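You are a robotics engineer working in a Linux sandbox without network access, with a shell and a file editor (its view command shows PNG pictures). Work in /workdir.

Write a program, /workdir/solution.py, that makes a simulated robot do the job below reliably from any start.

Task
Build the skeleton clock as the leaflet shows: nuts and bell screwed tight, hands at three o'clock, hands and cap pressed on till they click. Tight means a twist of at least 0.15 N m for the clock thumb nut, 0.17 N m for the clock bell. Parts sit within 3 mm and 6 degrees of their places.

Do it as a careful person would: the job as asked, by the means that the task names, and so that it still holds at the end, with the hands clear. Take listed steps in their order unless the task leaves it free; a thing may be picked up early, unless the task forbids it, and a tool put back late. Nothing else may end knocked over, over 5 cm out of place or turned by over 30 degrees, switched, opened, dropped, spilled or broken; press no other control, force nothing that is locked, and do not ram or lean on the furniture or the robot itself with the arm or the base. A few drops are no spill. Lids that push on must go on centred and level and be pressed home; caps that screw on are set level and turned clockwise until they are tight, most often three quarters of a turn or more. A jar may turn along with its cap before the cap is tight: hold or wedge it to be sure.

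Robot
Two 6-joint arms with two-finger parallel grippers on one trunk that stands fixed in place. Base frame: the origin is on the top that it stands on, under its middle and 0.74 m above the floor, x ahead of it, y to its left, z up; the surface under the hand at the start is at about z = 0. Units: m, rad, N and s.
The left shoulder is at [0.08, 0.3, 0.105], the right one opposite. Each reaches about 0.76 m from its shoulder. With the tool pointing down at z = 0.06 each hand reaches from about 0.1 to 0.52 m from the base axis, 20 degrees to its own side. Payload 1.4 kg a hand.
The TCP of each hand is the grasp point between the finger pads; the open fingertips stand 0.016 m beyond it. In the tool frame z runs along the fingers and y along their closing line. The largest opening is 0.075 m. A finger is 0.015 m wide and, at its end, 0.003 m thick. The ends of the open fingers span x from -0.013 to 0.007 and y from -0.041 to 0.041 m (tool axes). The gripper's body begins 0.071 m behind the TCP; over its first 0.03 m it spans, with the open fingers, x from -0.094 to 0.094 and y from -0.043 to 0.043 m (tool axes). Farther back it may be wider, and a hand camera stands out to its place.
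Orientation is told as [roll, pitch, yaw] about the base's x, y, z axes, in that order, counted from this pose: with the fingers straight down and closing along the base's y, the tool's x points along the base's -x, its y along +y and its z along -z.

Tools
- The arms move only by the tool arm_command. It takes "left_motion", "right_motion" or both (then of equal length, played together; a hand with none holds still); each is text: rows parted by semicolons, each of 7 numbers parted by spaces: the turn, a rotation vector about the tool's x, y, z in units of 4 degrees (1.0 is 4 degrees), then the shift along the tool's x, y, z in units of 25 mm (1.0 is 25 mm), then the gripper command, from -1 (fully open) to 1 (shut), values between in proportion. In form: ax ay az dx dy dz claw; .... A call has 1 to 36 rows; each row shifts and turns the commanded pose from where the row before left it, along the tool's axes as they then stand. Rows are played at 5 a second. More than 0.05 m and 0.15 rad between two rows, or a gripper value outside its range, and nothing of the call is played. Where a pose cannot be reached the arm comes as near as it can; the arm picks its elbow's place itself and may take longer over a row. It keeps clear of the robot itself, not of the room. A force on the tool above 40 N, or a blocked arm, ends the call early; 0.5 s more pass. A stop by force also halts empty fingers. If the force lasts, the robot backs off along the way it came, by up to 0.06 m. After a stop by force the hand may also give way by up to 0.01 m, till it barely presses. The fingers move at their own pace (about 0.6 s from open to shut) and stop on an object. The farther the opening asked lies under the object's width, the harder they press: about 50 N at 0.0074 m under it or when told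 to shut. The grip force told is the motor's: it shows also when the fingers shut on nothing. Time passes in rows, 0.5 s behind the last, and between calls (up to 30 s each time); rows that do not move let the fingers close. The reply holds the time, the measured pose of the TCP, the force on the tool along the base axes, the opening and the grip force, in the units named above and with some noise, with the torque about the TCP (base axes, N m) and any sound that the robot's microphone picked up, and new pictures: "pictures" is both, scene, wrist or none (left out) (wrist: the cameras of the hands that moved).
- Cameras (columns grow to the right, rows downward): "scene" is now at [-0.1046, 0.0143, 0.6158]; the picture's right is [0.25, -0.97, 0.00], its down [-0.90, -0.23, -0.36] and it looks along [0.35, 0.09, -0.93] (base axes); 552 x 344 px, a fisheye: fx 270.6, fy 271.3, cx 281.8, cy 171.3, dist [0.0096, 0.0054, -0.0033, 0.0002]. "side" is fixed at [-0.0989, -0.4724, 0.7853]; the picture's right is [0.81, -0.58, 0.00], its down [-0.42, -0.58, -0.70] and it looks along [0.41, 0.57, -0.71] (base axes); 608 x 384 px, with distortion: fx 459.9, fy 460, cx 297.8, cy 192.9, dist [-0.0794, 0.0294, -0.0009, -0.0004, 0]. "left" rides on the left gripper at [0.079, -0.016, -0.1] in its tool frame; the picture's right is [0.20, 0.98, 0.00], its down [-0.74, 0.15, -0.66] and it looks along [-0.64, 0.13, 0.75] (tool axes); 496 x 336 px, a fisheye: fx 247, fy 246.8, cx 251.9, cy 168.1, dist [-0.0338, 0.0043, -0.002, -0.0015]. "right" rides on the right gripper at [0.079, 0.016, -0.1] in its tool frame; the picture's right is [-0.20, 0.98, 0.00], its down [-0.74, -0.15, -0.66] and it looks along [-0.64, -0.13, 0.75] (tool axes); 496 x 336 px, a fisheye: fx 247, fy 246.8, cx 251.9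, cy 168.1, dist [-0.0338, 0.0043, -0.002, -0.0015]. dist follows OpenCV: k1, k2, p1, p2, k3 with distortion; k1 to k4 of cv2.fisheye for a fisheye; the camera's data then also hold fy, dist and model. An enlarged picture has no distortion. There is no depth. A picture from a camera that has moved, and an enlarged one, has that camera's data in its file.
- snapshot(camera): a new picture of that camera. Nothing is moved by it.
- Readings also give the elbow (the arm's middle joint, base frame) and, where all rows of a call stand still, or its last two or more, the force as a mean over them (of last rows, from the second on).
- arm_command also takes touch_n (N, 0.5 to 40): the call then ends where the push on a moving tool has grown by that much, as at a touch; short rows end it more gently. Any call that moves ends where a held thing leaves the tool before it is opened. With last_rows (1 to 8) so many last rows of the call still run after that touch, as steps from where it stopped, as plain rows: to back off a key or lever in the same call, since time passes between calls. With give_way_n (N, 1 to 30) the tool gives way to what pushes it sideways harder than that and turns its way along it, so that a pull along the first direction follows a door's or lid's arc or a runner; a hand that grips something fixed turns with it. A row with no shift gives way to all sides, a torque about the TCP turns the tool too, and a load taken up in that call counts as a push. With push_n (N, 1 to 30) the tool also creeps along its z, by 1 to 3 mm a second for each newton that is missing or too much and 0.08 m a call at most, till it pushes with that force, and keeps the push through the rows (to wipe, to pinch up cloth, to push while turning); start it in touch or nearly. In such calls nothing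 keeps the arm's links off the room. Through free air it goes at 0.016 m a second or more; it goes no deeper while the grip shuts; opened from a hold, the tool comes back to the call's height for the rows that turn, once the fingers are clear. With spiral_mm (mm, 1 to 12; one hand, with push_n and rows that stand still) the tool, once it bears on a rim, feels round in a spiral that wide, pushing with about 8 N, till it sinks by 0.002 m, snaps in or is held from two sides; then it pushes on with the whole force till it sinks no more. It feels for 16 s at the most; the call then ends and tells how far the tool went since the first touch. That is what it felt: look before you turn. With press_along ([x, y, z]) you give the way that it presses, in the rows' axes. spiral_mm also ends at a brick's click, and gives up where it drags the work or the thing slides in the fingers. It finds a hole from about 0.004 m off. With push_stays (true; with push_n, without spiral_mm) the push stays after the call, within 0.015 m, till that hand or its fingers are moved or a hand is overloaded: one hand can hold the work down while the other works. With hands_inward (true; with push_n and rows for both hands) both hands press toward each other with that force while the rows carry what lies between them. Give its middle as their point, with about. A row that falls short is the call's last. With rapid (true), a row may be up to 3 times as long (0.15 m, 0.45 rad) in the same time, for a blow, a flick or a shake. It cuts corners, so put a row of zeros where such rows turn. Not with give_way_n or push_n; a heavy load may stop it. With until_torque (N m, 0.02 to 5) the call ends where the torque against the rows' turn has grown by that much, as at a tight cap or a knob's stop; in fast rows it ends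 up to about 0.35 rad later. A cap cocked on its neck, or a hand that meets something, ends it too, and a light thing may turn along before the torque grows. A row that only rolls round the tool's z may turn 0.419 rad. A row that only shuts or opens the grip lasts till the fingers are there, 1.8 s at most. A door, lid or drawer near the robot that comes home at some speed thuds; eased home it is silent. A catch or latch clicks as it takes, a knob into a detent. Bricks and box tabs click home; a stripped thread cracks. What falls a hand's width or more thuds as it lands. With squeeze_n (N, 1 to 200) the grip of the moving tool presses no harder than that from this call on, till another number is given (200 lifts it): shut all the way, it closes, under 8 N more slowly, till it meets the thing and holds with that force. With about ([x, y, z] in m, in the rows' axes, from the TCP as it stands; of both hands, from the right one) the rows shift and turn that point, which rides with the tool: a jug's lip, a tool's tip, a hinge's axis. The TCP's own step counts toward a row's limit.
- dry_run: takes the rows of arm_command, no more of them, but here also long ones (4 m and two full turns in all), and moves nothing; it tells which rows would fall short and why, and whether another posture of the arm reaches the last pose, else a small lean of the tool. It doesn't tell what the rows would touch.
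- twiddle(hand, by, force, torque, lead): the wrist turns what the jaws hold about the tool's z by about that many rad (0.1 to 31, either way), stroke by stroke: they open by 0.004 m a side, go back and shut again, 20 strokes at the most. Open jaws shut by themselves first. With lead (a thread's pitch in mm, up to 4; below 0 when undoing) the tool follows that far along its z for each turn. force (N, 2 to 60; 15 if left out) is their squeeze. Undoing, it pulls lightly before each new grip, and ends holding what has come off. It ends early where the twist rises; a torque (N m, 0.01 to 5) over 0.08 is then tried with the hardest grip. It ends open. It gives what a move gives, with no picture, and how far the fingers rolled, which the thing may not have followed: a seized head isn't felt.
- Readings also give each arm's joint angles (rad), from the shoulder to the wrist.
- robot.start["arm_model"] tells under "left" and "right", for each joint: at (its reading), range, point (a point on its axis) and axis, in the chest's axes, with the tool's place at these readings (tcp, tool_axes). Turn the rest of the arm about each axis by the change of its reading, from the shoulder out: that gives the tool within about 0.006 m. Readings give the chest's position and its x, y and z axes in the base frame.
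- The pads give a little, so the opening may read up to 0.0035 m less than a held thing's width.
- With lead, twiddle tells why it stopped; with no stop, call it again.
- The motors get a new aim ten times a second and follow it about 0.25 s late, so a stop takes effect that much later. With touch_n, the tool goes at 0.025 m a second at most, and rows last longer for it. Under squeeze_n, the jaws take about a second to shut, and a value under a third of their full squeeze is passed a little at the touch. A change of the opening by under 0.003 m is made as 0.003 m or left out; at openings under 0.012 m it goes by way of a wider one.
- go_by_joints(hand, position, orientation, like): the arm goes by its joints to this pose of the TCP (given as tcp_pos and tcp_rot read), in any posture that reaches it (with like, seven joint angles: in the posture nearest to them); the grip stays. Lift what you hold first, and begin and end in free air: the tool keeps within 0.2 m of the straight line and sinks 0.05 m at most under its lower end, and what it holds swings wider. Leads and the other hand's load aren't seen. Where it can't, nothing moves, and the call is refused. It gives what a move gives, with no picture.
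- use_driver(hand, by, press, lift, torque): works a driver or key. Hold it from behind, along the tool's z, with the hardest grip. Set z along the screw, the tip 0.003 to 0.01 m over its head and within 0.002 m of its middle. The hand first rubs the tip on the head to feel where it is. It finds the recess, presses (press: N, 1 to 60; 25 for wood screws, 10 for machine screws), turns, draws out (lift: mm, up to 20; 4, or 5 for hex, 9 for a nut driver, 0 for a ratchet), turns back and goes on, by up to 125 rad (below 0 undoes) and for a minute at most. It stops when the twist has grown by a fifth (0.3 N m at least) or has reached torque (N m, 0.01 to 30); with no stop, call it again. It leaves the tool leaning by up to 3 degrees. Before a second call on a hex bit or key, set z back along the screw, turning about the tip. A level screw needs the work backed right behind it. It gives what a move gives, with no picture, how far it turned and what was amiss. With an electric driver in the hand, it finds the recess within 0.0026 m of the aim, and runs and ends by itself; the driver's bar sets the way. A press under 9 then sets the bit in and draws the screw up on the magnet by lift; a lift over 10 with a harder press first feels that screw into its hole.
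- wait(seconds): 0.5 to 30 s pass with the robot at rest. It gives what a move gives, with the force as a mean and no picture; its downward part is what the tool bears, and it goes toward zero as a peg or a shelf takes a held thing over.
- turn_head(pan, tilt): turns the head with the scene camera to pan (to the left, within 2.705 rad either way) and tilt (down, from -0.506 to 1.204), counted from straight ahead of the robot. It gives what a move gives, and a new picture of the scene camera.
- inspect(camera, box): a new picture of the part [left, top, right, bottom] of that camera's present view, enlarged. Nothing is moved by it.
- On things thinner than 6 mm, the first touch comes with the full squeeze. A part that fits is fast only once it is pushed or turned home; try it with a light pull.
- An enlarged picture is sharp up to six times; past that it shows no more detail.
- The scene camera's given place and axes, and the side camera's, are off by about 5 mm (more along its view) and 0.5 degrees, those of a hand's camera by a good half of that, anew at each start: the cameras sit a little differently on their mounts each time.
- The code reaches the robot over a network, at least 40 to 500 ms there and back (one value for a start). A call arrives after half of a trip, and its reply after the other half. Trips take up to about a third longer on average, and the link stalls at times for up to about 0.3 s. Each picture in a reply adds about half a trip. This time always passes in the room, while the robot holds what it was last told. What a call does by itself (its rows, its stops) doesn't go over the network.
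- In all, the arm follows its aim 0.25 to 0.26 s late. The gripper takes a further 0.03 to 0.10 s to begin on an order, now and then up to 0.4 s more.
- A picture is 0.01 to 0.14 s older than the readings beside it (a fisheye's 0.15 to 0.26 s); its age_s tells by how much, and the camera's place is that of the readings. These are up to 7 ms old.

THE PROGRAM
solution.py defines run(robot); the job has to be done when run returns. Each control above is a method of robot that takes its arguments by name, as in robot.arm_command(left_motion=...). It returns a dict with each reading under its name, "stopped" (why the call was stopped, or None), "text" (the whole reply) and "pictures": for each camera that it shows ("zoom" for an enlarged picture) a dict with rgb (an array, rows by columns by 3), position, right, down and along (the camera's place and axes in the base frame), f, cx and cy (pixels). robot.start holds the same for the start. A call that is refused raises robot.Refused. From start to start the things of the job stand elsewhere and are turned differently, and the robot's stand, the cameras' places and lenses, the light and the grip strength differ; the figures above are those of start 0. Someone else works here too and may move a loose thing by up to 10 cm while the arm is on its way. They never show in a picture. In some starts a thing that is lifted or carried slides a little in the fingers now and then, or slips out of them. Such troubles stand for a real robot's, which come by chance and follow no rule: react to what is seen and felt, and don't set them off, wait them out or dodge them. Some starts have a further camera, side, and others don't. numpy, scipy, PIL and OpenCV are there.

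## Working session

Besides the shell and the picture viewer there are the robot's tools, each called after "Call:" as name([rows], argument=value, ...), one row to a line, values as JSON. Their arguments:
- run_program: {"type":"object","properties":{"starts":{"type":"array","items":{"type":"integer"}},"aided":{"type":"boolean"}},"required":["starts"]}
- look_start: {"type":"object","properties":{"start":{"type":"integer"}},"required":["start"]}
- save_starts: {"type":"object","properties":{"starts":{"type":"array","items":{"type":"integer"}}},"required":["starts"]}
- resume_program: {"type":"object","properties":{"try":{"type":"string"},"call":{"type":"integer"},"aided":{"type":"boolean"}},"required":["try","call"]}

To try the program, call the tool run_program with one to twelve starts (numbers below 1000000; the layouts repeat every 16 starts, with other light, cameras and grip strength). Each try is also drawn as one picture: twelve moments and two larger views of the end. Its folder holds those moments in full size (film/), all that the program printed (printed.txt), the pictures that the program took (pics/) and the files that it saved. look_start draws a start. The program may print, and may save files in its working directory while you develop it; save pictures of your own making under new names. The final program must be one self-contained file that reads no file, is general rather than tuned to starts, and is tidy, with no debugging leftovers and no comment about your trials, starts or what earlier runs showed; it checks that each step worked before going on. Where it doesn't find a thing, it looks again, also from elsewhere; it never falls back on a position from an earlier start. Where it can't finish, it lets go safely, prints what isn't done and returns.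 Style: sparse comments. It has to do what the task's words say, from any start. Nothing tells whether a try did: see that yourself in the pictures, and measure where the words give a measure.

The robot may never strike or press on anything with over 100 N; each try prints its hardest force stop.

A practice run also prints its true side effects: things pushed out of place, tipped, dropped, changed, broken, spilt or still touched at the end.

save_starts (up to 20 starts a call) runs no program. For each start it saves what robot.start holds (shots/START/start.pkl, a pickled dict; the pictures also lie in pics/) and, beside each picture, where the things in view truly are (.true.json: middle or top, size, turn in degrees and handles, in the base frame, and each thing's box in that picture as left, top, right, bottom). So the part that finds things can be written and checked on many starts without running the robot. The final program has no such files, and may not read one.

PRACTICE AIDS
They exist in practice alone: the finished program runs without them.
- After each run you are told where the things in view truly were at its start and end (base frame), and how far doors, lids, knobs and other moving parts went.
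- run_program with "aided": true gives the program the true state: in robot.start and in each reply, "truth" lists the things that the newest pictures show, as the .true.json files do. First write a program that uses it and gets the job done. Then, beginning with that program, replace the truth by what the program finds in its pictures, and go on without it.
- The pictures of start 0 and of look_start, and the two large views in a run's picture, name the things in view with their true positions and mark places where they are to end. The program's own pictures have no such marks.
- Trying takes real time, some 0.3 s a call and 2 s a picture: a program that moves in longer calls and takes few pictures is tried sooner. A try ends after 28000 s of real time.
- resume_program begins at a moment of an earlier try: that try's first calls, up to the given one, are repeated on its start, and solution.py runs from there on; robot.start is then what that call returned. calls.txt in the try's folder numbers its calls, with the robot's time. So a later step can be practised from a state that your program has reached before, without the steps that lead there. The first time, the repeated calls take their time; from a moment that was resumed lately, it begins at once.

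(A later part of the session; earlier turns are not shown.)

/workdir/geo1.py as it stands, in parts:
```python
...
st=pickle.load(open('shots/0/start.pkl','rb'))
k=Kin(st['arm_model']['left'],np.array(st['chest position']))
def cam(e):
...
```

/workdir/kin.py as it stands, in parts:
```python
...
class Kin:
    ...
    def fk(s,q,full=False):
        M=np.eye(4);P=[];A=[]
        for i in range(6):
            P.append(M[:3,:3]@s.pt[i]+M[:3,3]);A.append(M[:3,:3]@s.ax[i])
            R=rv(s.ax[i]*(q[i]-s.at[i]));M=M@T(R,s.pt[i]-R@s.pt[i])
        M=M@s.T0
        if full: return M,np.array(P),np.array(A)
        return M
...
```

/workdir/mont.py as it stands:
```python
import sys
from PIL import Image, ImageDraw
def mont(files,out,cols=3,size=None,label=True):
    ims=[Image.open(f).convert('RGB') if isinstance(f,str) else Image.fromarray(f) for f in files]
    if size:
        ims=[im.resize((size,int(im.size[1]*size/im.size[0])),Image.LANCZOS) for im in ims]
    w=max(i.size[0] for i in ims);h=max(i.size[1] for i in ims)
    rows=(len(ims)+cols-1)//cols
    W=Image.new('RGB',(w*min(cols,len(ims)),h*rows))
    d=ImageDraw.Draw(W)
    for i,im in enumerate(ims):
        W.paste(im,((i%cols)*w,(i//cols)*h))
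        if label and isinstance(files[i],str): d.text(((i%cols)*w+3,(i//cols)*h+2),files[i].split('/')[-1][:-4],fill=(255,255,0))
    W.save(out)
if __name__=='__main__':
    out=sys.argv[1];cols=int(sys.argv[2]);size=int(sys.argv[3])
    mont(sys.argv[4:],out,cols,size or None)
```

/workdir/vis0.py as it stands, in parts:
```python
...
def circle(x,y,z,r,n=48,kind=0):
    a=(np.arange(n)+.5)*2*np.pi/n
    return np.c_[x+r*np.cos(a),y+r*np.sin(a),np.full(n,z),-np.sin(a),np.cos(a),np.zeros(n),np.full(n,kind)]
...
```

View /workdir/v/a.png

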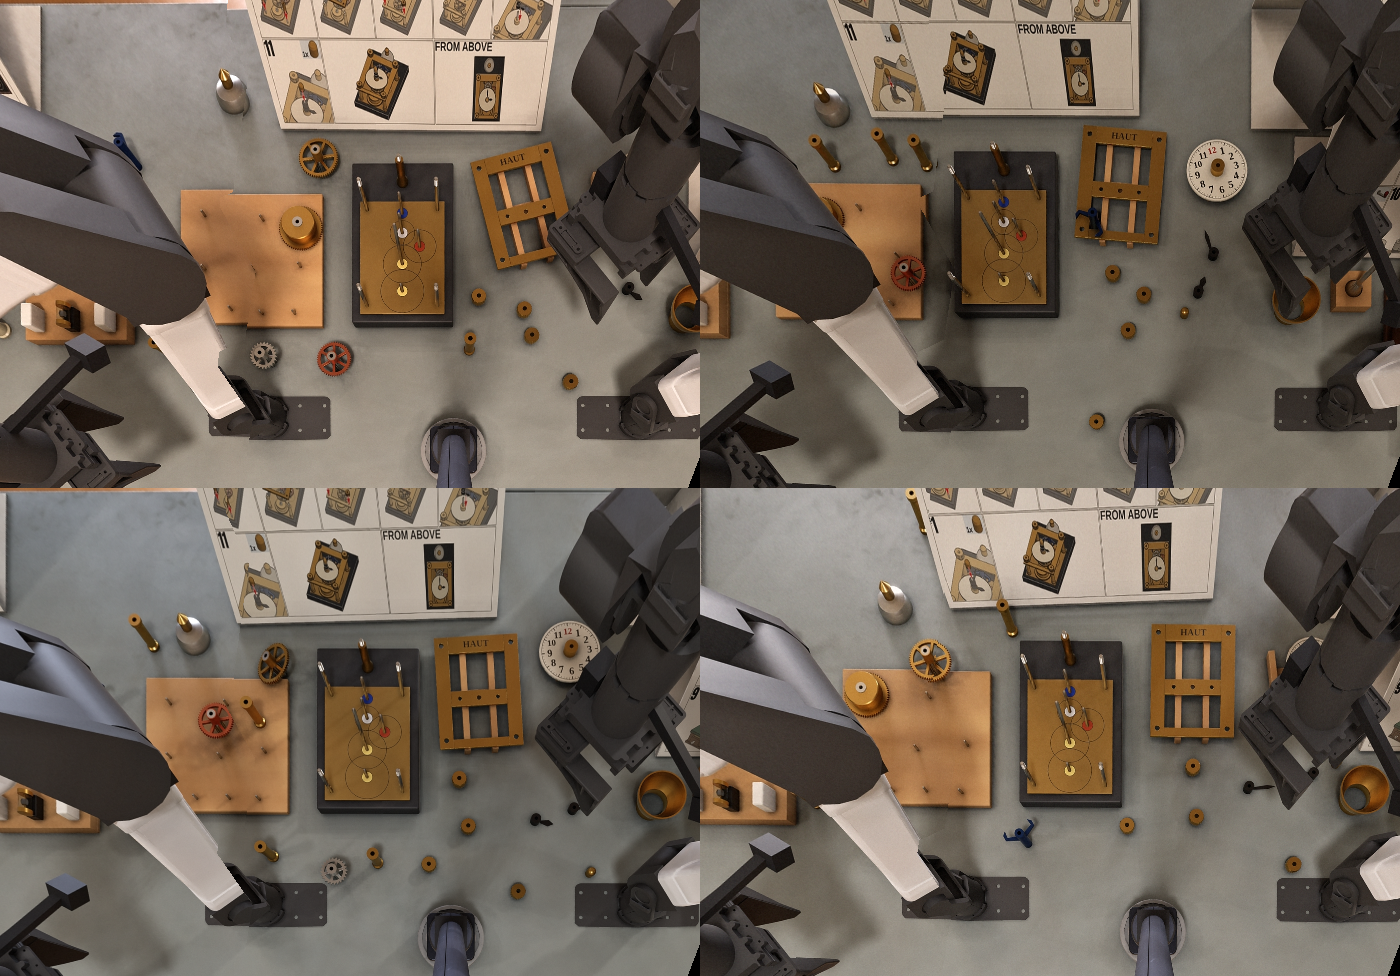

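```bash
mkdir -p /workdir/src; cd /workdir; cat > src/a_geometry.py <<'E'
"""Builds the skeleton clock. Lengths are in mm, angles in rad, poses are 4 x 4 matrices."""
import cv2
import numpy as np
from scipy.optimize import least_squares

inv, norm, deg = np.linalg.inv, np.linalg.norm, np.radians
UP = np.array([0., 0., 1.])
DOWN = np.diag([-1., 1., -1., 1.])


class Trouble(Exception):
    """A step did not work."""


# ---------------------------------------------------------------- geometry

def pose(place=(0, 0, 0), turn=(0, 0, 0)):
    M = np.eye(4)
    M[:3, :3] = cv2.Rodrigues(np.array(turn, float))[0]
    M[:3, 3] = place
    return M


def at(x, y, z=0., yaw=0.):
    return pose((x, y, z), (0, 0, yaw))


def raised(M, by):
    return at(0, 0, by) @ M


def axes_pose(place, x, y, z):
    u, _, v = np.linalg.svd(np.array([x, y, z], float).T)
    M = pose(place)
    M[:3, :3] = u @ v
    return M


def turn_of(M):
    return cv2.Rodrigues(np.ascontiguousarray(M[:3, :3]))[0].ravel()


def twist(M):
    return np.r_[M[:3, 3], turn_of(M)]


def carry(M, points):
    return np.asarray(points) @ M[:3, :3].T + M[:3, 3]


def wrap(angle):
    return (angle + np.pi) % (2 * np.pi) - np.pi


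def yaw_of(M):
    return np.arctan2(M[1, 0], M[0, 0])


def tilt_of(M):
    return np.arccos(np.clip(M[2, 2], -1, 1))


def apart(A, B):
    return norm(A[:2, 3] - B[:2, 3])


def level(M, z=None):
    return at(M[0, 3], M[1, 3], M[2, 3] if z is None else z, yaw_of(M))


def tool_at(tip, yaw, lean=0.):
    """The TCP's pose with the fingertips at tip; a lean points them away from the camera's side."""
    return at(*tip, yaw) @ pose(turn=(0, -lean, 0)) @ DOWN @ at(0, 0, -TIP)


E
cat > src/b_shapes.py <<'E'
# ---------------------------------------------------------------- shapes

class Shape:
    """A thing's edges (point, tangent, is it a printed line), its turned walls and its solid bulk."""

    def __init__(self, step=1.):
        self.step = step
        self.edges = np.zeros((0, 7))
        self.walls = np.zeros((0, 6))
        self.rods = np.zeros((0, 5))
        self.blocks = np.zeros((0, 6))

    def spread(self, length, least):
        n = max(least, int(length / self.step))
        return (np.arange(n) + .5) / n

    def ring(self, r, z, x=0., y=0., printed=False):
        a = 2 * np.pi * self.spread(2 * np.pi * min(r, 3.5 * r ** .5), 20)
        c, s, one = np.cos(a), np.sin(a), np.ones_like(a)
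        self.edges = np.vstack([self.edges, np.c_[x + r * c, y + r * s, z * one, -s, c, 0 * one, printed * one]])
        return self

    def path(self, corners, z=None):
        corners = np.array([c if z is None else (*c, z) for c in corners], float)
        for a, b in zip(corners, corners[1:]):
            t = self.spread(norm(b - a), 2)[:, None]
            rows = np.c_[a + t * (b - a), np.tile((b - a) / norm(b - a), (len(t), 1)), 0 * t]
            self.edges = np.vstack([self.edges, rows])
        return self

    def rectangle(self, x0, x1, y0, y1, z):
        return self.path([(x0, y0), (x1, y0), (x1, y1), (x0, y1), (x0, y0)], z)

    def wall(self, profile, x=0., y=0.):
        for (r0, z0), (r1, z1) in zip(profile, profile[1:]):
            t = self.spread(np.hypot(r1 - r0, z1 - z0), 2)
            one = np.ones_like(t)
            rows = np.c_[x * one, y * one, r0 + t * (r1 - r0), z0 + t * (z1 - z0), (z1 - z0) * one, (r0 - r1) * one]
            self.walls = np.vstack([self.walls, rows])
        return self

    def rod(self, r, z0, z1, x=0., y=0.):
        self.rods = np.vstack([self.rods, [x, y, r, z0, z1]])
        return self

    def tube(self, r, z0, z1, x=0., y=0.):
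        return self.rod(r, z0, z1, x, y).wall([(r, z0 + .7), (r, z1 - .7)], x, y)

    def block(self, x0, x1, y0, y1, z0, z1):
        self.blocks = np.vstack([self.blocks, [x0, y0, z0, x1, y1, z1]])
        return self

    def hides(self, points, eye):
        """Which points have some of this shape between them and the eye."""
        ray = (eye - points)[:, None] + 1e-9
        points = points[:, None]
        x, y, r, z0, z1 = self.rods.T
        a, b = (z0 + .15 - points[..., 2]) / ray[..., 2], (z1 - .15 - points[..., 2]) / ray[..., 2]
        t0, t1 = np.maximum(np.minimum(a, b), 0), np.minimum(np.maximum(a, b), 1)
        qx, qy = points[..., 0] - x, points[..., 1] - y
        t = np.clip(-(qx * ray[..., 0] + qy * ray[..., 1]) / (ray[..., :2] ** 2).sum(2), t0, np.maximum(t0, t1))
        hidden = ((t1 > t0) & (np.hypot(qx + t * ray[..., 0], qy + t * ray[..., 1]) < r - .1)).any(1)
        a, b = (self.blocks[:, :3] + .1 - points) / ray, (self.blocks[:, 3:] - .1 - points) / ray
        t0, t1 = np.maximum(np.minimum(a, b).max(2), 0), np.minimum(np.maximum(a, b).min(2), 1)
        return hidden | (t1 > t0).any(1)

    def outline(self, eye):
        """The edges and wall contours that are seen from eye."""
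        x, y, r, z, out, up = self.walls.T
        cosine = (r - up * (eye[2] - z) / out) / (np.hypot(eye[0] - x, eye[1] - y) + 1e-9)
        rows = [self.edges]
        for side in (1, -1):
            a = np.arctan2(eye[1] - y, eye[0] - x) + side * np.arccos(np.clip(cosine, -1, 1))
            points = np.c_[x + r * np.cos(a), y + r * np.sin(a), z]
            along = np.cross(np.c_[out * np.cos(a), out * np.sin(a), up], eye - points)
            rows.append(np.c_[points, along / norm(along, axis=1)[:, None], 0 * z][abs(cosine) < 1])
        rows = np.vstack(rows)
        return rows[~self.hides(rows[:, :3], eye)]


E
cat > src/d_vision.py <<'E'
# ---------------------------------------------------------------- vision

class Picture:
    """An enlarged (pinhole) picture, the camera's pose and the things that may block its view."""

    def __init__(self, shot, camera, screens=()):
        self.image = cv2.GaussianBlur(shot['rgb'].astype(np.float32), (0, 0), .8)
        self.f, self.middle = shot['f'], np.array([shot['cx'], shot['cy']])
        self.size = np.array(self.image.shape[1::-1])
        self.camera, self.screens = camera, list(screens)

    def pixels(self, points):
        return self.middle + self.f * points[..., :2] / np.maximum(points[..., 2:], 1)

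    def edges_of(self, shape, M, screens=()):
        """Points on the shape's visible edges, their pixels, the edges' normals there and their kinds."""
        eye = self.camera[:3, 3]
        rows = shape.outline(carry(inv(M), eye))
        view = inv(self.camera) @ M
        seen = carry(view, rows[:, :3])
        pixels = self.pixels(seen)
        keep = (seen[:, 2] > 30) & (pixels > 4).all(1) & (pixels < self.size - 5).all(1)
        for screen, place in self.screens + list(screens):
            back = inv(place)
            keep[keep] = ~screen.hides(carry(back @ M, rows[keep, :3]), carry(back, eye))
        rows, pixels = rows[keep], pixels[keep]
        along = self.pixels(carry(view, rows[:, :3] + .01 * rows[:, 3:6])) - pixels
        normals = along[:, ::-1] * (-1, 1) / (norm(along, axis=1)[:, None] + 1e-12)
        return rows[:, :3], pixels, normals, rows[:, 6] > 0

    def snap(self, pixels, normals, printed, reach):
        """How far along each normal the nearest clear edge lies, and how clear it is."""
        steps = np.arange(-np.ceil(reach) - 3, np.ceil(reach) + 3.1, .5)
        spots = pixels[:, None] + normals[:, None] * steps[:, None]
        aside = normals[:, None, ::-1] * (-1.5, 1.5)
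        strip = sum(cv2.remap(self.image, (spots + k * aside).astype(np.float32), None, cv2.INTER_LINEAR,
                              borderMode=cv2.BORDER_REPLICATE) for k in (-1, 0, 1)) / 3
        step = norm(strip[:, 7:-5] - strip[:, 5:-7], axis=2)
        line = (strip[:, 2:-10] + strip[:, 10:-2] - 2 * strip[:, 6:-6]).mean(2)
        strength = np.where(printed[:, None], line, step)
        clear = (strength / (.018 * strip[:, 6:-6].mean(2) + 1.6))[:, 1:-1]
        steps = steps[7:-7]
        peak = (strength[:, 1:-1] >= strength[:, :-2]) & (strength[:, 1:-1] > strength[:, 2:])
        merit = np.where(peak, np.sqrt(abs(clear)) * np.exp(-(steps / reach) ** 2), 0) * (clear > .5)
        n, i = np.arange(len(pixels)), merit.argmax(1)
        a, b, c = strength[n, i], strength[n, i + 1], strength[n, i + 2]
        offset = steps[i] + .25 * np.clip((a - c) / np.minimum(a - 2 * b + c, -1e-6), -1, 1)
        return offset, np.clip(clear[n, i] - .5, 0, 1) * (merit[n, i] > 0)


class Fit:
    """A shape's pose as fitted to the edges in pictures. doubt is that of the guess: mm and rad, in its axes."""

    def __init__(self, shape, guess, pictures, doubt, reach=2., screens=(), start=None):
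        M = guess if start is None else start
        prior = np.diag(np.array(doubt, float) ** -2)
        self.score, self.count, self.certainty = 0., 0, prior
        for share in (1, 1, .7, .5, .35, .2, .1, 0):
            found = [self.match(picture, shape, M, reach * share, screens) for picture in pictures]
            found = [f for f in found if f]
            if not found:
                break
            for _ in range(3):
                slopes, misses, clear, slack = map(np.concatenate, zip(*[self.misses(M, *f) for f in found]))
                weights = clear / (1 + (misses / slack) ** 2) ** 2 / slack ** 2 * min(1, 150 / len(clear))
                self.certainty = slopes.T * weights @ slopes
                change = np.linalg.solve(self.certainty + prior,
                                         slopes.T @ (weights * misses) - prior @ twist(inv(guess) @ M))
                M = M @ pose(change[:3], change[3:])
            self.score, self.count = np.mean(clear * np.exp(-(misses / slack) ** 2)), len(clear)
        self.pose = M

    @staticmethod
    def match(picture, shape, M, reach, screens):
        points, pixels, normals, printed = picture.edges_of(shape, M, screens)
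        if len(points) < 12:
            return None
        scale = picture.f / np.median(carry(inv(picture.camera) @ M, points)[:, 2])
        slack = np.hypot(.9, scale * np.hypot(.1, .6 * reach))
        offsets, clear = picture.snap(pixels, normals, printed, max(2 * slack / 1.2, 2))
        return picture, points, normals, (pixels * normals).sum(1) + offsets, clear, np.full(len(clear), slack)

    @staticmethod
    def misses(M, picture, points, normals, targets, clear, slack):
        view = inv(picture.camera) @ M
        seen = carry(view, points)
        pull = np.c_[normals, -(normals * seen[:, :2]).sum(1) / seen[:, 2]] * picture.f / seen[:, 2:] @ view[:3, :3]
        return np.c_[pull, np.cross(points, pull)], targets - (picture.pixels(seen) * normals).sum(1), clear, slack


E
cat > dev.py <<'E'
import sys,glob,pickle,types,numpy as np,cv2
np.set_printoptions(precision=2,suppress=True,linewidth=200)
def source(): return ''.join(open(f).read() for f in sorted(glob.glob('/workdir/src/*.py')))
def load(text=None):
    m=types.ModuleType('S');sys.modules['S']=m;exec(compile(text or source(),'S','exec'),m.__dict__);return m
def shotpose(S,p): return S.axes_pose(np.array(p['position'])*1000,p['right'],p['down'],p['along'])
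def draw(pic,items,k=1,gamma=1):
    im=(255*(np.clip(pic.image,0,255)/255)**gamma).astype(np.uint8)
    if k!=1: im=cv2.resize(im,None,fx=k,fy=k,interpolation=cv2.INTER_CUBIC)
    for it in items:
        sh,M=it[:2];u=(pic.edges_of(sh,M,*it[2:3])[1]+.5)*k-.5
        for q in u: cv2.circle(im,(int(q[0]*16),int(q[1]*16)),12,(0,255,0),-1,cv2.LINE_AA,4)
    return im
def bundle(S,make,par,free,pics,Ms,doubt,reaches=(1,.6,.3,.1,0),guesses=None):
    """refine shape parameters (numeric derivative through nearest model points)"""
    par=dict(par);Ms=list(Ms);G=list(guesses or Ms)
    for reach in reaches:
      for rep in range(2):
        sh=make(par);n=len(free);N=n+6*len(pics);H=np.eye(N)*1e-2;g=np.zeros(N);sc=[]
        shs=[make({**par,k:par[k]+1e-4}) for k in free]
        for i,(p,M) in enumerate(zip(pics,Ms)):
            p=p[0] if isinstance(p,list) else p
            f=S.Fit.match(p,sh,M,reach,())
            if not f: continue
            sl,mi,cl,sk=S.Fit.misses(M,*f);w=cl/(1+(mi/sk)**2)**2/sk**2;sc.append(np.mean(cl*np.exp(-(mi/sk)**2)))
            Jm=np.zeros((len(mi),N));Jm[:,n+6*i:n+6*i+6]=sl
            from scipy.spatial import cKDTree
            for j,s2 in enumerate(shs):
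                P2=s2.outline(S.carry(S.inv(M),p.camera[:3,3]))[:,:3];d,ix=cKDTree(P2).query(f[1])
                Jm[:,j]=np.where(d<.01,((P2[ix]-f[1])*sl[:,:3]).sum(1)/1e-4,0)
            H+=Jm.T*w@Jm;g+=Jm.T@(w*mi);pr=np.array(doubt,float)**-2;s=slice(n+6*i,n+6*i+6)
            H[s,s]+=np.diag(pr);g[s]-=pr*S.twist(S.inv(G[i])@M)
        x=np.linalg.solve(H,g)
        for j,k in enumerate(free): par[k]+=x[j]
        Ms=[M@S.pose(x[n+6*i:][:3],x[n+6*i+3:][:3]) for i,M in enumerate(Ms)]
    sd=np.sqrt(np.diag(np.linalg.inv(H)))
    print({k:(round(float(par[k]),2),round(float(sd[j]),2)) for j,k in enumerate(free)},np.array(sc))
    return par,Ms
E
cat > g_plate.py <<'E'
from dev import *
from mont import mont
S=load()
log=pickle.load(open('runs/010_start0/log.pkl','rb'))
Z=[e['pic'] for e in log if e['tag']=='plate']
pics=[S.Picture(p,shotpose(S,p)) for p in Z]
def make(q):
    s=S.Shape(2.).rectangle(q['u0'],q['u1'],-q['w'],q['w'],3).rectangle(q['a0'],q['a1'],-q['v'],q['v'],3).rectangle(q['b0'],q['b1'],-q['v'],q['v'],3)
    for x in(-65,85):
        for y in(-55,55): s.ring(q['r'],3,x,y)
    s.ring(q['rc'],3,q['uc'])
    for y in(-1,1): s.ring(q['rs'],3,q['us'],y*q['d'])
    return s
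par=dict(u0=-78,u1=98,w=66,a0=-58,a1=-11,b0=11,b1=76,v=42,r=4,rc=3,rs=3,d=26,uc=0,us=0)
pts=[[(88,28),(385,33),(145,339),(312,339),(233,209)],[(160,3),(422,115),(120,318),(283,357),(248,218)],[(210,100),(402,209),(135,335),(275,382),(258,267)]]
O=np.array([[-65,-55,3],[-65,55,3],[85,-55,3],[85,55,3],[0,0,3]],float)
Ms=[]
for p,u in zip(pics,pts):
    K=np.array([[p.f,0,p.middle[0]],[0,p.f,p.middle[1]],[0,0,1]])
    ok,r,t=cv2.solvePnP(O[:4],np.array(u[:4],float),K,None,flags=cv2.SOLVEPNP_IPPE)
    M=p.camera@S.pose(t.ravel(),r.ravel());Ms.append(M);print(S.twist(M))
    V=S.inv(M)@p.camera
    def back(u):
        d=V[:3,:3]@np.r_[(np.array(u)-p.middle)/p.f,1];return V[:3,3]+d*(3-V[2,3])/d[2]
    if len(Ms)==1: print([back(x) for x in [u[4],(172,209),(293,209),(121,33),(355,36),(141,183),(326,184),(147,231),(318,233),(160,322),(305,323)]])
pickle.dump(Ms,open('/tmp/pl.pkl','wb'))
E
python3 g_plate.py
```

```text
[387.27 -54.2   19.41   1.77   1.87  -0.47]
[array([2.31, 0.24, 3.  ]), array([-31.4 ,  -5.49,   3.  ]), array([44.51,  7.4 ,  3.  ]), array([-42.89, -63.35,   3.  ]), array([ 77.24, -67.01,   3.  ]), array([-44.08, -17.77,   3.  ]), array([69.99, -2.2 ,  3.  ]), array([-44.77,   1.46,   3.  ]), array([68.39, 25.86,  3.  ]), array([-45.53,  47.75,   3.  ]), array([66.57, 91.24,  3.  ])]
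[387.87 -53.04  20.23   1.47   2.18  -0.63]
[387.79 -53.38  19.91   1.36   2.32  -0.57]
```

```bash
cd /workdir; sed -i 's/flags=cv2.SOLVEPNP_IPPE/flags=cv2.SOLVEPNP_SQPNP/' g_plate.py; cat >> g_plate.py <<'E'
if len(sys.argv)>1:
    par.update(eval(sys.argv[1]))
    par,Ms=bundle(S,make,par,list(par),pics,Ms,[5,5,5,.1,.1,.1],(2,1.5,1,.6,.3,.1,0))
    print([S.twist(M) for M in Ms])
    mont([draw(p,[(make(par),M)]) for p,M in zip(pics,Ms)],'v/a.png',3)
E
python3 g_plate.py
```

```text
[387.22 -54.3   13.45  -0.01   0.01   0.05]
[array([0.35, 0.19, 3.  ]), array([  0.57, -29.97,   3.  ]), array([ 0.13, 30.01,  3.  ]), array([-63.77, -43.17,   3.  ]), array([-64.05,  43.99,   3.  ]), array([-11.44, -43.47,   3.  ]), array([-11.72,  44.02,   3.  ]), array([ 11.88, -43.81,   3.  ]), array([12.4 , 44.88,  3.  ]), array([ 70.97, -43.65,   3.  ]), array([71.65, 48.06,  3.  ])]
[387.59 -53.28  13.3   -0.01   0.03   0.05]
[387.69 -53.35  13.73  -0.01   0.01   0.05]
```

```bash
cd /workdir; python3 g_plate.py "dict(a0=-64,a1=-12,b0=12,b1=72,v=44,d=30,r=4.5,rc=3.3,rs=3.2)" | tail -2
```

```text
{'u0': (-77.98, 0.06), 'u1': (97.84, 0.13), 'w': (65.88, 0.05), 'a0': (-64.03, 0.05), 'a1': (-12.22, 0.07), 'b0': (12.03, 0.08), 'b1': (71.6, 0.11), 'v': (43.97, 0.04), 'r': (3.73, 0.03), 'rc': (3.15, 0.07), 'rs': (2.77, 0.05), 'd': (29.99, 0.07), 'uc': (-0.03, 0.11), 'us': (-0.05, 0.08)} [0.86 0.89 0.88]
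[array([387.55, -54.18,  13.36,  -0.01,   0.02,   0.04]), array([387.27, -53.35,  13.58,  -0.02,   0.02,   0.05]), array([387.98, -53.52,  13.94,  -0.02,   0.02,   0.05])]
```

View /workdir/v/a.png

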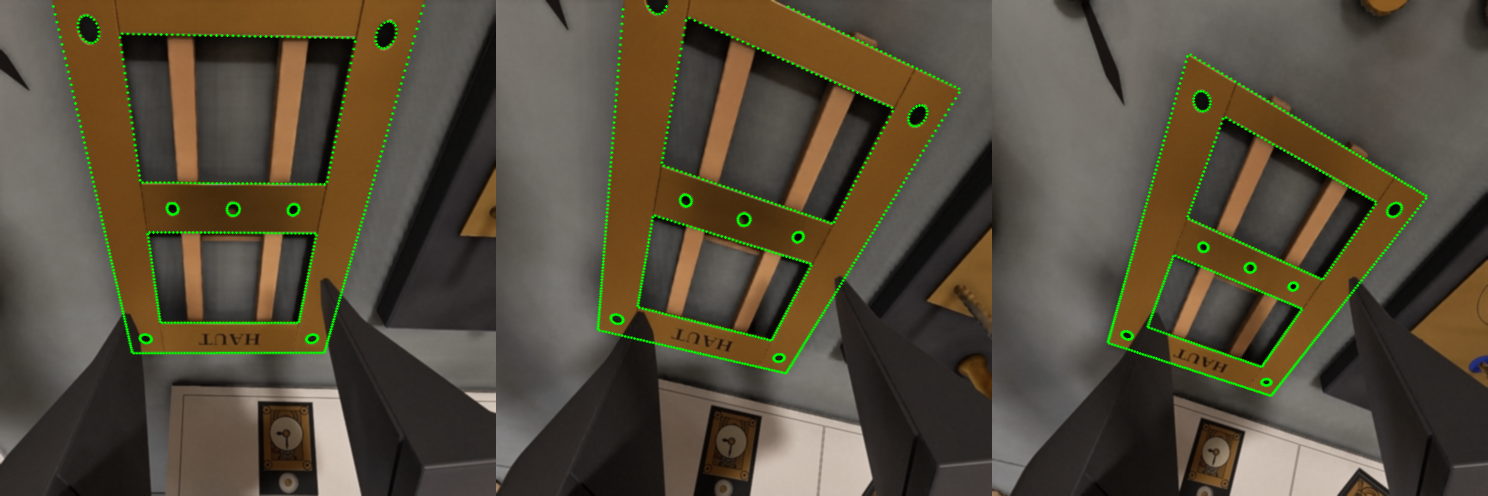

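```bash
cd /workdir; python3 - <<'E'
import pickle,numpy as np
from mont import mont
log=pickle.load(open('runs/006_start0/log.pkl','rb'))
print([(i,e['tag'],round(e['pic']['f'])) for i,e in enumerate(log)])
g=lambda im:(255*(im/255.)**0.7).astype(np.uint8)
mont([g(e['pic']['rgb']) for e in log if e['tag'] in('anchor','hour','minute','face','escape')][:9],'v/a.png',3)
E
```

```text
[(0, 'barrel', 693), (1, 'barrel', 803), (2, 'copper', 784), (3, 'copper', 895), (4, 'pillar', 869), (5, 'pillar', 955), (6, 'anchor', 802), (7, 'anchor', 888), (8, 'escape', 942), (9, 'escape', 1026), (10, 'brass', 703), (11, 'brass', 806), (12, 'bell', 784), (13, 'nut', 1247), (14, 'nut', 1347), (15, 'hour', 1078), (16, 'hour', 1174), (17, 'minute', 882), (18, 'minute', 964), (19, 'face', 524), (20, 'plate', 240), (21, 'plate', 238)]
```

View /workdir/v/a.png

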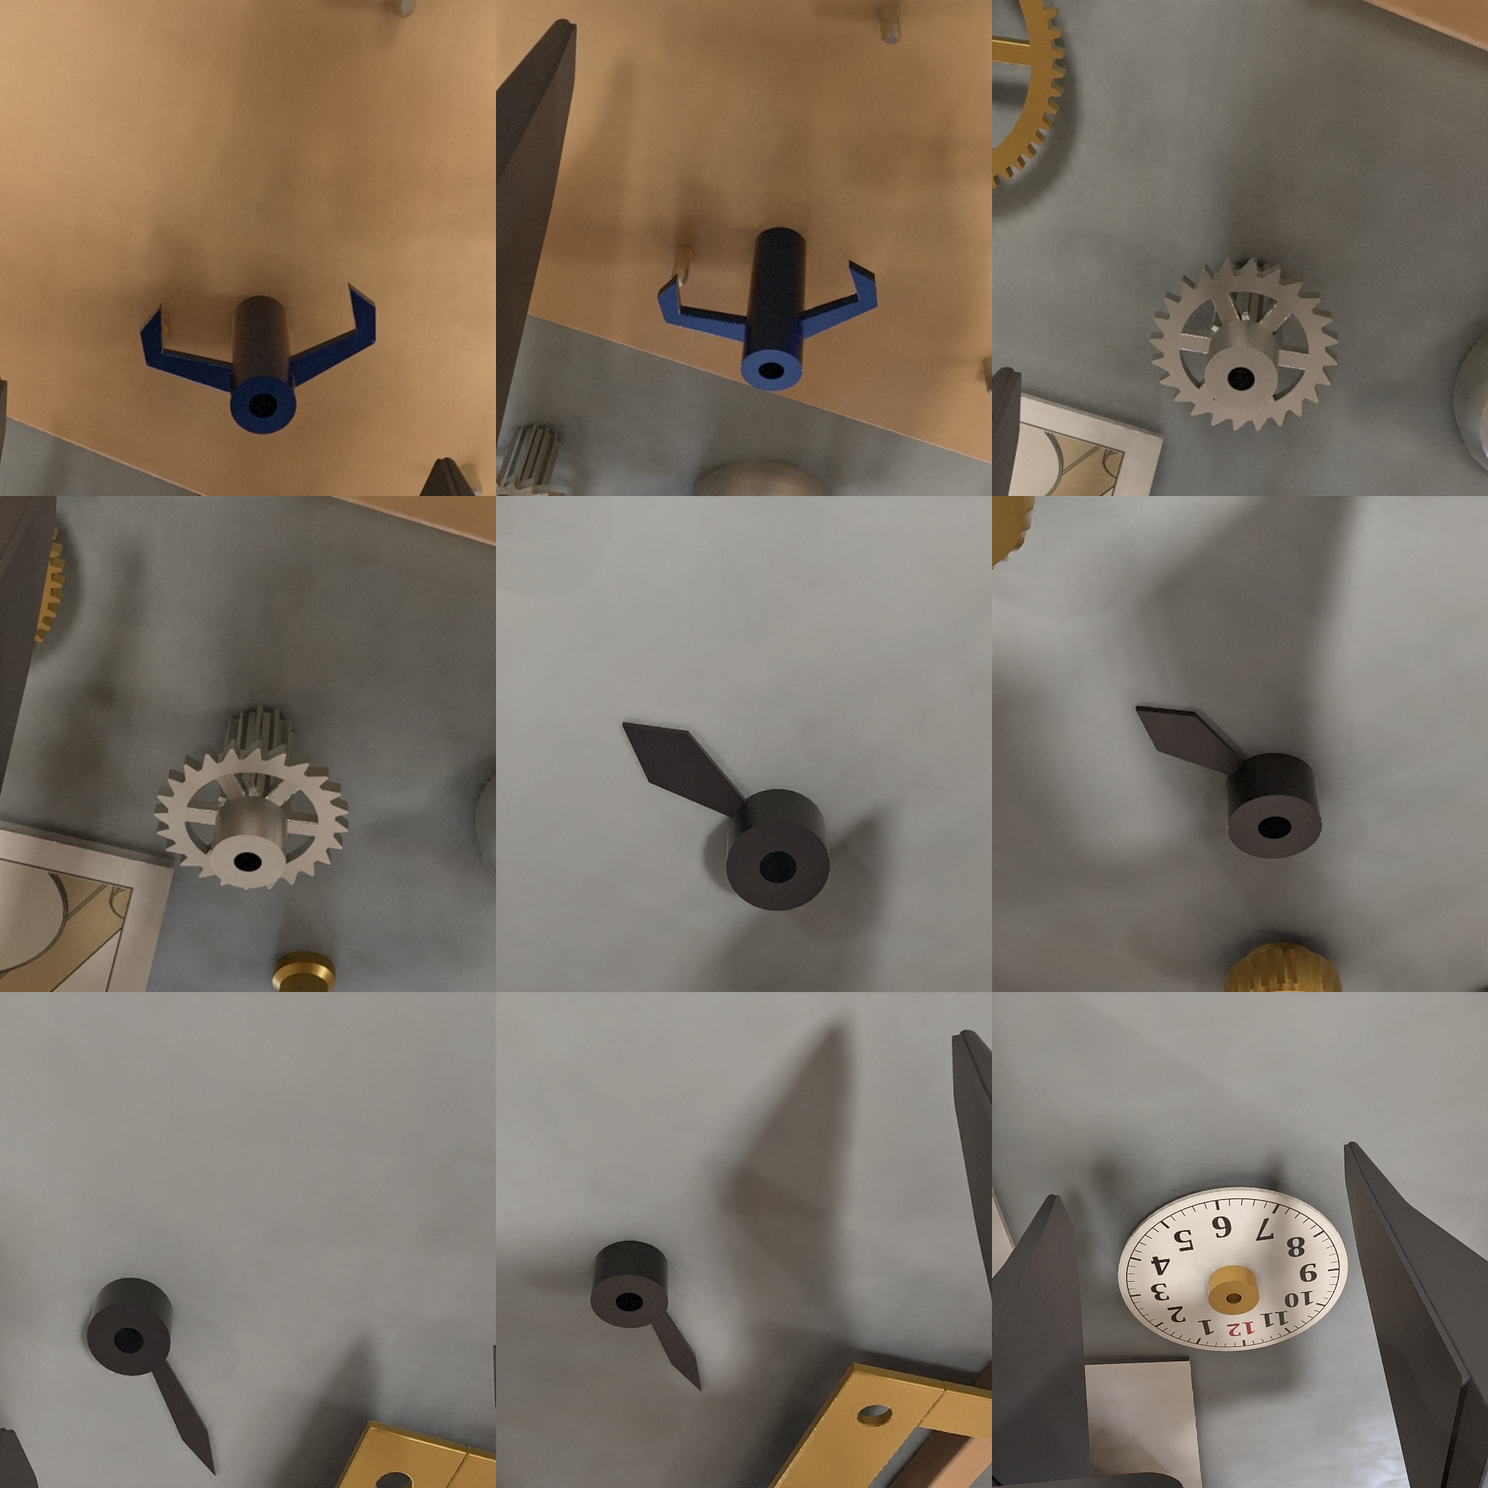

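```bash
cd /workdir; cat > g_parts.py <<'E'
from dev import *
from mont import mont
import kin
S=load()
log=pickle.load(open('runs/006_start0/log.pkl','rb'));log2=pickle.load(open('runs/010_start0/log.pkl','rb'))
st=pickle.load(open('shots/0/start.pkl','rb'));k=kin.Kin(st['arm_model']['left'],np.array(st['chest position']))
def pic(e):
    C=shotpose(S,e['pic'])
    if e['tag'] in('nut','hour','minute','face','plate'): C=S.pose(C[:3,3])@S.pose(turn=(.01,-.015,0))@S.pose(-C[:3,3])@C
    else:
        q=np.array(e['r']['left_joint angles'])[kin.J];D=k.fk(q+np.radians([-0.24,-0.01,0.57,2.49,-0.73,-0.15]))@S.inv(k.fk(q));D[:3,3]*=1000;C=D@C
    return S.Picture(e['pic'],C)
def back(p,u,z,M=np.eye(4)):
    V=S.inv(M)@p.camera;d=V[:3,:3]@np.r_[(np.array(u)-p.middle)/p.f,1];return V[:3,3]+d*(z-V[2,3])/d[2]
def tri(ps,Ms,us):
    A=np.zeros((3,3));b=np.zeros(3)
    for p,M,u in zip(ps,Ms,us):
        V=S.inv(M)@p.camera;d=V[:3,:3]@np.r_[(np.array(u)-p.middle)/p.f,1];d/=S.norm(d);P=np.eye(3)-np.outer(d,d);A+=P;b+=P@V[:3,3]
    return np.linalg.solve(A,b)
def hub(q): return S.Shape(.7).ring(q['rb'],q['h']).ring(q['r'],q['h']).ring(q['r'],0).tube(q['r'],0,q['h'])
def start(tag,us,par,z0,L=log):
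    ps=[pic(e) for e in L if e['tag']==tag]
    Ms=[S.at(*(back(p,u,par['h']+z0)-[0,0,par['h']])) for p,u in zip(ps,us)]
    return ps,Ms
D=[4,4,4,.03,.03,1e-4]
if __name__=='__main__':
  for tag,us,par,z0,pts,z in [('anchor',[(262,406),(275,371)],dict(h=42,rb=2.85,r=6.85),10,[(231,392),(146,365),(139,329),(162,311),(162,352),(231,367)],30),
    ('hour',[(282,371),(283,331)],dict(h=10,rb=2.85,r=8),0,[(127,227),(192,235),(152,284),(247,297),(232,320)],1),
    ('minute',[(128,348),(133,310)],dict(h=10,rb=2.85,r=8),0,[(215,482),(208,433),(186,443),(168,371),(155,381)],1)]:
    ps,Ms=start(tag,us,par,z0)
    par,Ms=bundle(S,hub,par,['rb','r'] if tag=='anchor' else ['rb','h'],ps,Ms,D)
    print(tag,[S.twist(M) for M in Ms]);P=np.array([back(ps[0],u,z,Ms[0]) for u in pts])
    if tag=='anchor':
        print(tri(ps,Ms,[(146,365),(167,319)]),tri(ps,Ms,[(376,342),(382,305)]),tri(ps,Ms,[(375,305),(380,281)]))
        a,b=back(ps[0],(146,365),z,Ms[0]),back(ps[0],(376,342),z,Ms[0]);yaw=np.arctan2(*(b-a)[1::-1])-np.pi/2
    else: yaw=np.arctan2(P[0,1],P[0,0])
    print(yaw,S.carry(S.at(0,0,0,-yaw),P))
E
python3 g_parts.py
```

```text
{'rb': (2.82, 0.04), 'r': (6.73, 0.05)} [0.76 0.91]
anchor [array([348.62, 377.34,  12.47,   0.01,  -0.01,  -0.  ]), array([346.9 , 377.64,  11.7 ,   0.01,  -0.01,  -0.  ])]
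[  8.51 -23.86  29.22] [-17.76  17.88  29.69] [-24.87  13.31  30.72]
0.5600163516267234 [[  2.64  -6.88  30.  ]
 [ -5.7  -24.24  30.  ]
 [-13.89 -24.27  30.  ]
 [-17.23 -18.88  30.  ]
 [ -8.29 -20.35  30.  ]
 [ -3.28  -6.22  30.  ]]
{'rb': (2.84, 0.03), 'h': (10.31, 0.11)} [0.81 0.84]
hour [array([222.36, -98.18,   2.75,  -0.  ,  -0.01,  -0.  ]), array([222.44, -96.16,   0.98,   0.  ,  -0.01,  -0.  ])]
-1.5714136728987846 [[30.11  0.    1.  ]
 [21.84 -5.18  1.  ]
 [21.81  5.11  1.  ]
 [ 9.01 -2.56  1.  ]
 [ 8.34  2.05  1.  ]]
{'rb': (2.82, 0.03), 'h': (10.29, 0.12)} [0.82 0.86]
minute [array([ 316.44, -170.38,    1.15,   -0.01,   -0.01,   -0.  ]), array([ 317.08, -168.62,    0.23,   -0.  ,   -0.01,   -0.  ])]
0.7168032451408234 [[43.73  0.    1.  ]
 [30.25  3.84  1.  ]
 [31.01 -1.8   1.  ]
 [12.51  2.14  1.  ]
 [13.76 -1.43  1.  ]]
```

```bash
cd /workdir; cat > g2.py <<'E'
from g_parts import *
ims=[]
def run(make,par,free,ps,Ms,D,re=(1,.6,.3,.1,0)):
    par,Ms=bundle(S,make,par,free,ps,Ms,D,re);print([S.twist(M) for M in Ms])
    for p,M in list(zip(ps,Ms))[-2:]:
        u=p.pixels(S.carry(S.inv(p.camera)@M,[0,0,par.get('h',20)*.6]))*1.5;x,y=np.clip(u.astype(int)-190,0,744-380)
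        ims.append(draw(p,[(make(par),M)],1.5,.7)[y:y+380,x:x+380])
    return par,Ms
def hand(q): return hub(q).path([(7.8,q['w0']),(q['x1'],q['w1']),(q['L'],0),(q['x1'],-q['w1']),(7.8,-q['w0'])],q['t'])
for tag,us,yaw,e in(('hour',[(282,371),(283,331)],-1.571,dict(w0=2,x1=21.8,w1=5.1,L=30)),('minute',[(128,348),(133,310)],.74,dict(w0=1.6,x1=30.5,w1=2.8,L=43.5))):
    par=dict(h=10,rb=2.85,r=8,t=1,**e);ps,Ms=start(tag,us,par,0);Ms=[M@S.at(0,0,0,yaw) for M in Ms]
    run(hand,par,['rb','r','w0','x1','w1','L','t'],ps,Ms,[4,4,4,.03,.03,.05])
def anchor(q):
    s=hub(q)
    for k in(1,-1): s.path([(q['x0'],k*6.5),(q['x1'],k*q['y1']),(q['x2'],k*q['y2']),(q['x3'],k*q['y3']),(q['x4'],k*q['y4']),(q['x5'],k*6.2)],q['z'])
    return s
par=dict(h=42,rb=2.85,r=6.8,z=30,x0=2.6,x1=-5.7,y1=24.2,x2=-13.9,y2=24.3,x3=-17.2,y3=18.9,x4=-8.3,y4=20.3,x5=-3.3)
ps,Ms=start('anchor',[(262,406),(275,371)],par,10);run(anchor,par,list(par)[1:],ps,[M@S.at(0,0,0,.56) for M in Ms],[4,4,4,.03,.03,.05])
def nut(q): return S.Shape(.7).ring(q['rb'],14).ring(q['rt'],14).ring(q['rc'],0).tube(q['rc'],0,q['z1']).tube(q['rk'],q['z1'],13)
par=dict(h=14,rb=3.4,rt=11.2,rc=8,z1=4,rk=12);ps,Ms=start('nut',[(220,350),(228,320)],par,0);p2,M2=start('nut',[(226,288)],par,0,log2)
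run(nut,par,['rb','rt','rc','rk'],ps+p2,Ms+M2,D)
ps,Ms=start('bell',[(0,0)],dict(h=0),0);ims.append(ps[0].image.astype(np.uint8)[116:,60:440])
mont(ims,'v/a.png',4)
ps=[pic(e) for e in log2 if e['tag']=='bell']
print([p.camera[:3,3] for p in ps])
E
python3 g2.py
```

```text
{'rb': (2.82, 0.04), 'r': (7.96, 0.07), 'w0': (2.02, 0.06), 'x1': (21.51, 0.21), 'w1': (5.3, 0.06), 'L': (30.43, 0.28), 't': (0.83, 0.14)} [0.86 0.78]
[array([221.79, -98.71,   4.16,  -0.01,  -0.01,  -1.57]), array([220.92, -97.8 ,   3.26,   0.  ,  -0.01,  -1.57])]
{'rb': (2.79, 0.04), 'r': (7.9, 0.08), 'w0': (1.75, 0.08), 'x1': (31.69, 0.5), 'w1': (3.22, 0.05), 'L': (45.06, 0.65), 't': (-0.08, 0.22)} [0.87 0.88]
[array([ 315.06, -170.53,    3.57,   -0.01,    0.  ,    0.7 ]), array([ 314.55, -169.34,    2.97,   -0.  ,   -0.  ,    0.7 ])]
{'rb': (2.85, 0.04), 'r': (6.78, 0.05), 'z': (30.47, 0.13), 'x0': (2.92, 0.14), 'x1': (-6.02, 0.11), 'y1': (24.5, 0.18), 'x2': (-13.58, 0.19), 'y2': (24.56, 0.17), 'x3': (-18.44, 0.22), 'y3': (19.22, 0.15), 'x4': (-8.15, 0.13), 'y4': (20.6, 0.15), 'x5': (-3.11, 0.13)} [0.77 0.91]
[array([349.13, 377.66,  11.1 ,   0.01,  -0.  ,   0.56]), array([347.44, 377.84,  11.05,   0.01,  -0.01,   0.56])]
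{'rb': (3.35, 0.03), 'rt': (11.04, 0.06), 'rc': (7.58, 0.13), 'rk': (12.03, 0.07)} [0.92 0.93 0.93]
[array([260.18, -61.75,   3.42,  -0.01,  -0.  ,   0.  ]), array([259.66, -60.85,   2.92,  -0.01,   0.  ,  -0.  ]), array([259.11, -59.27,   1.24,  -0.01,  -0.  ,  -0.  ])]
[array([366.62, 388.3 , 124.98]), array([387.32, 395.14, 175.8 ])]
```

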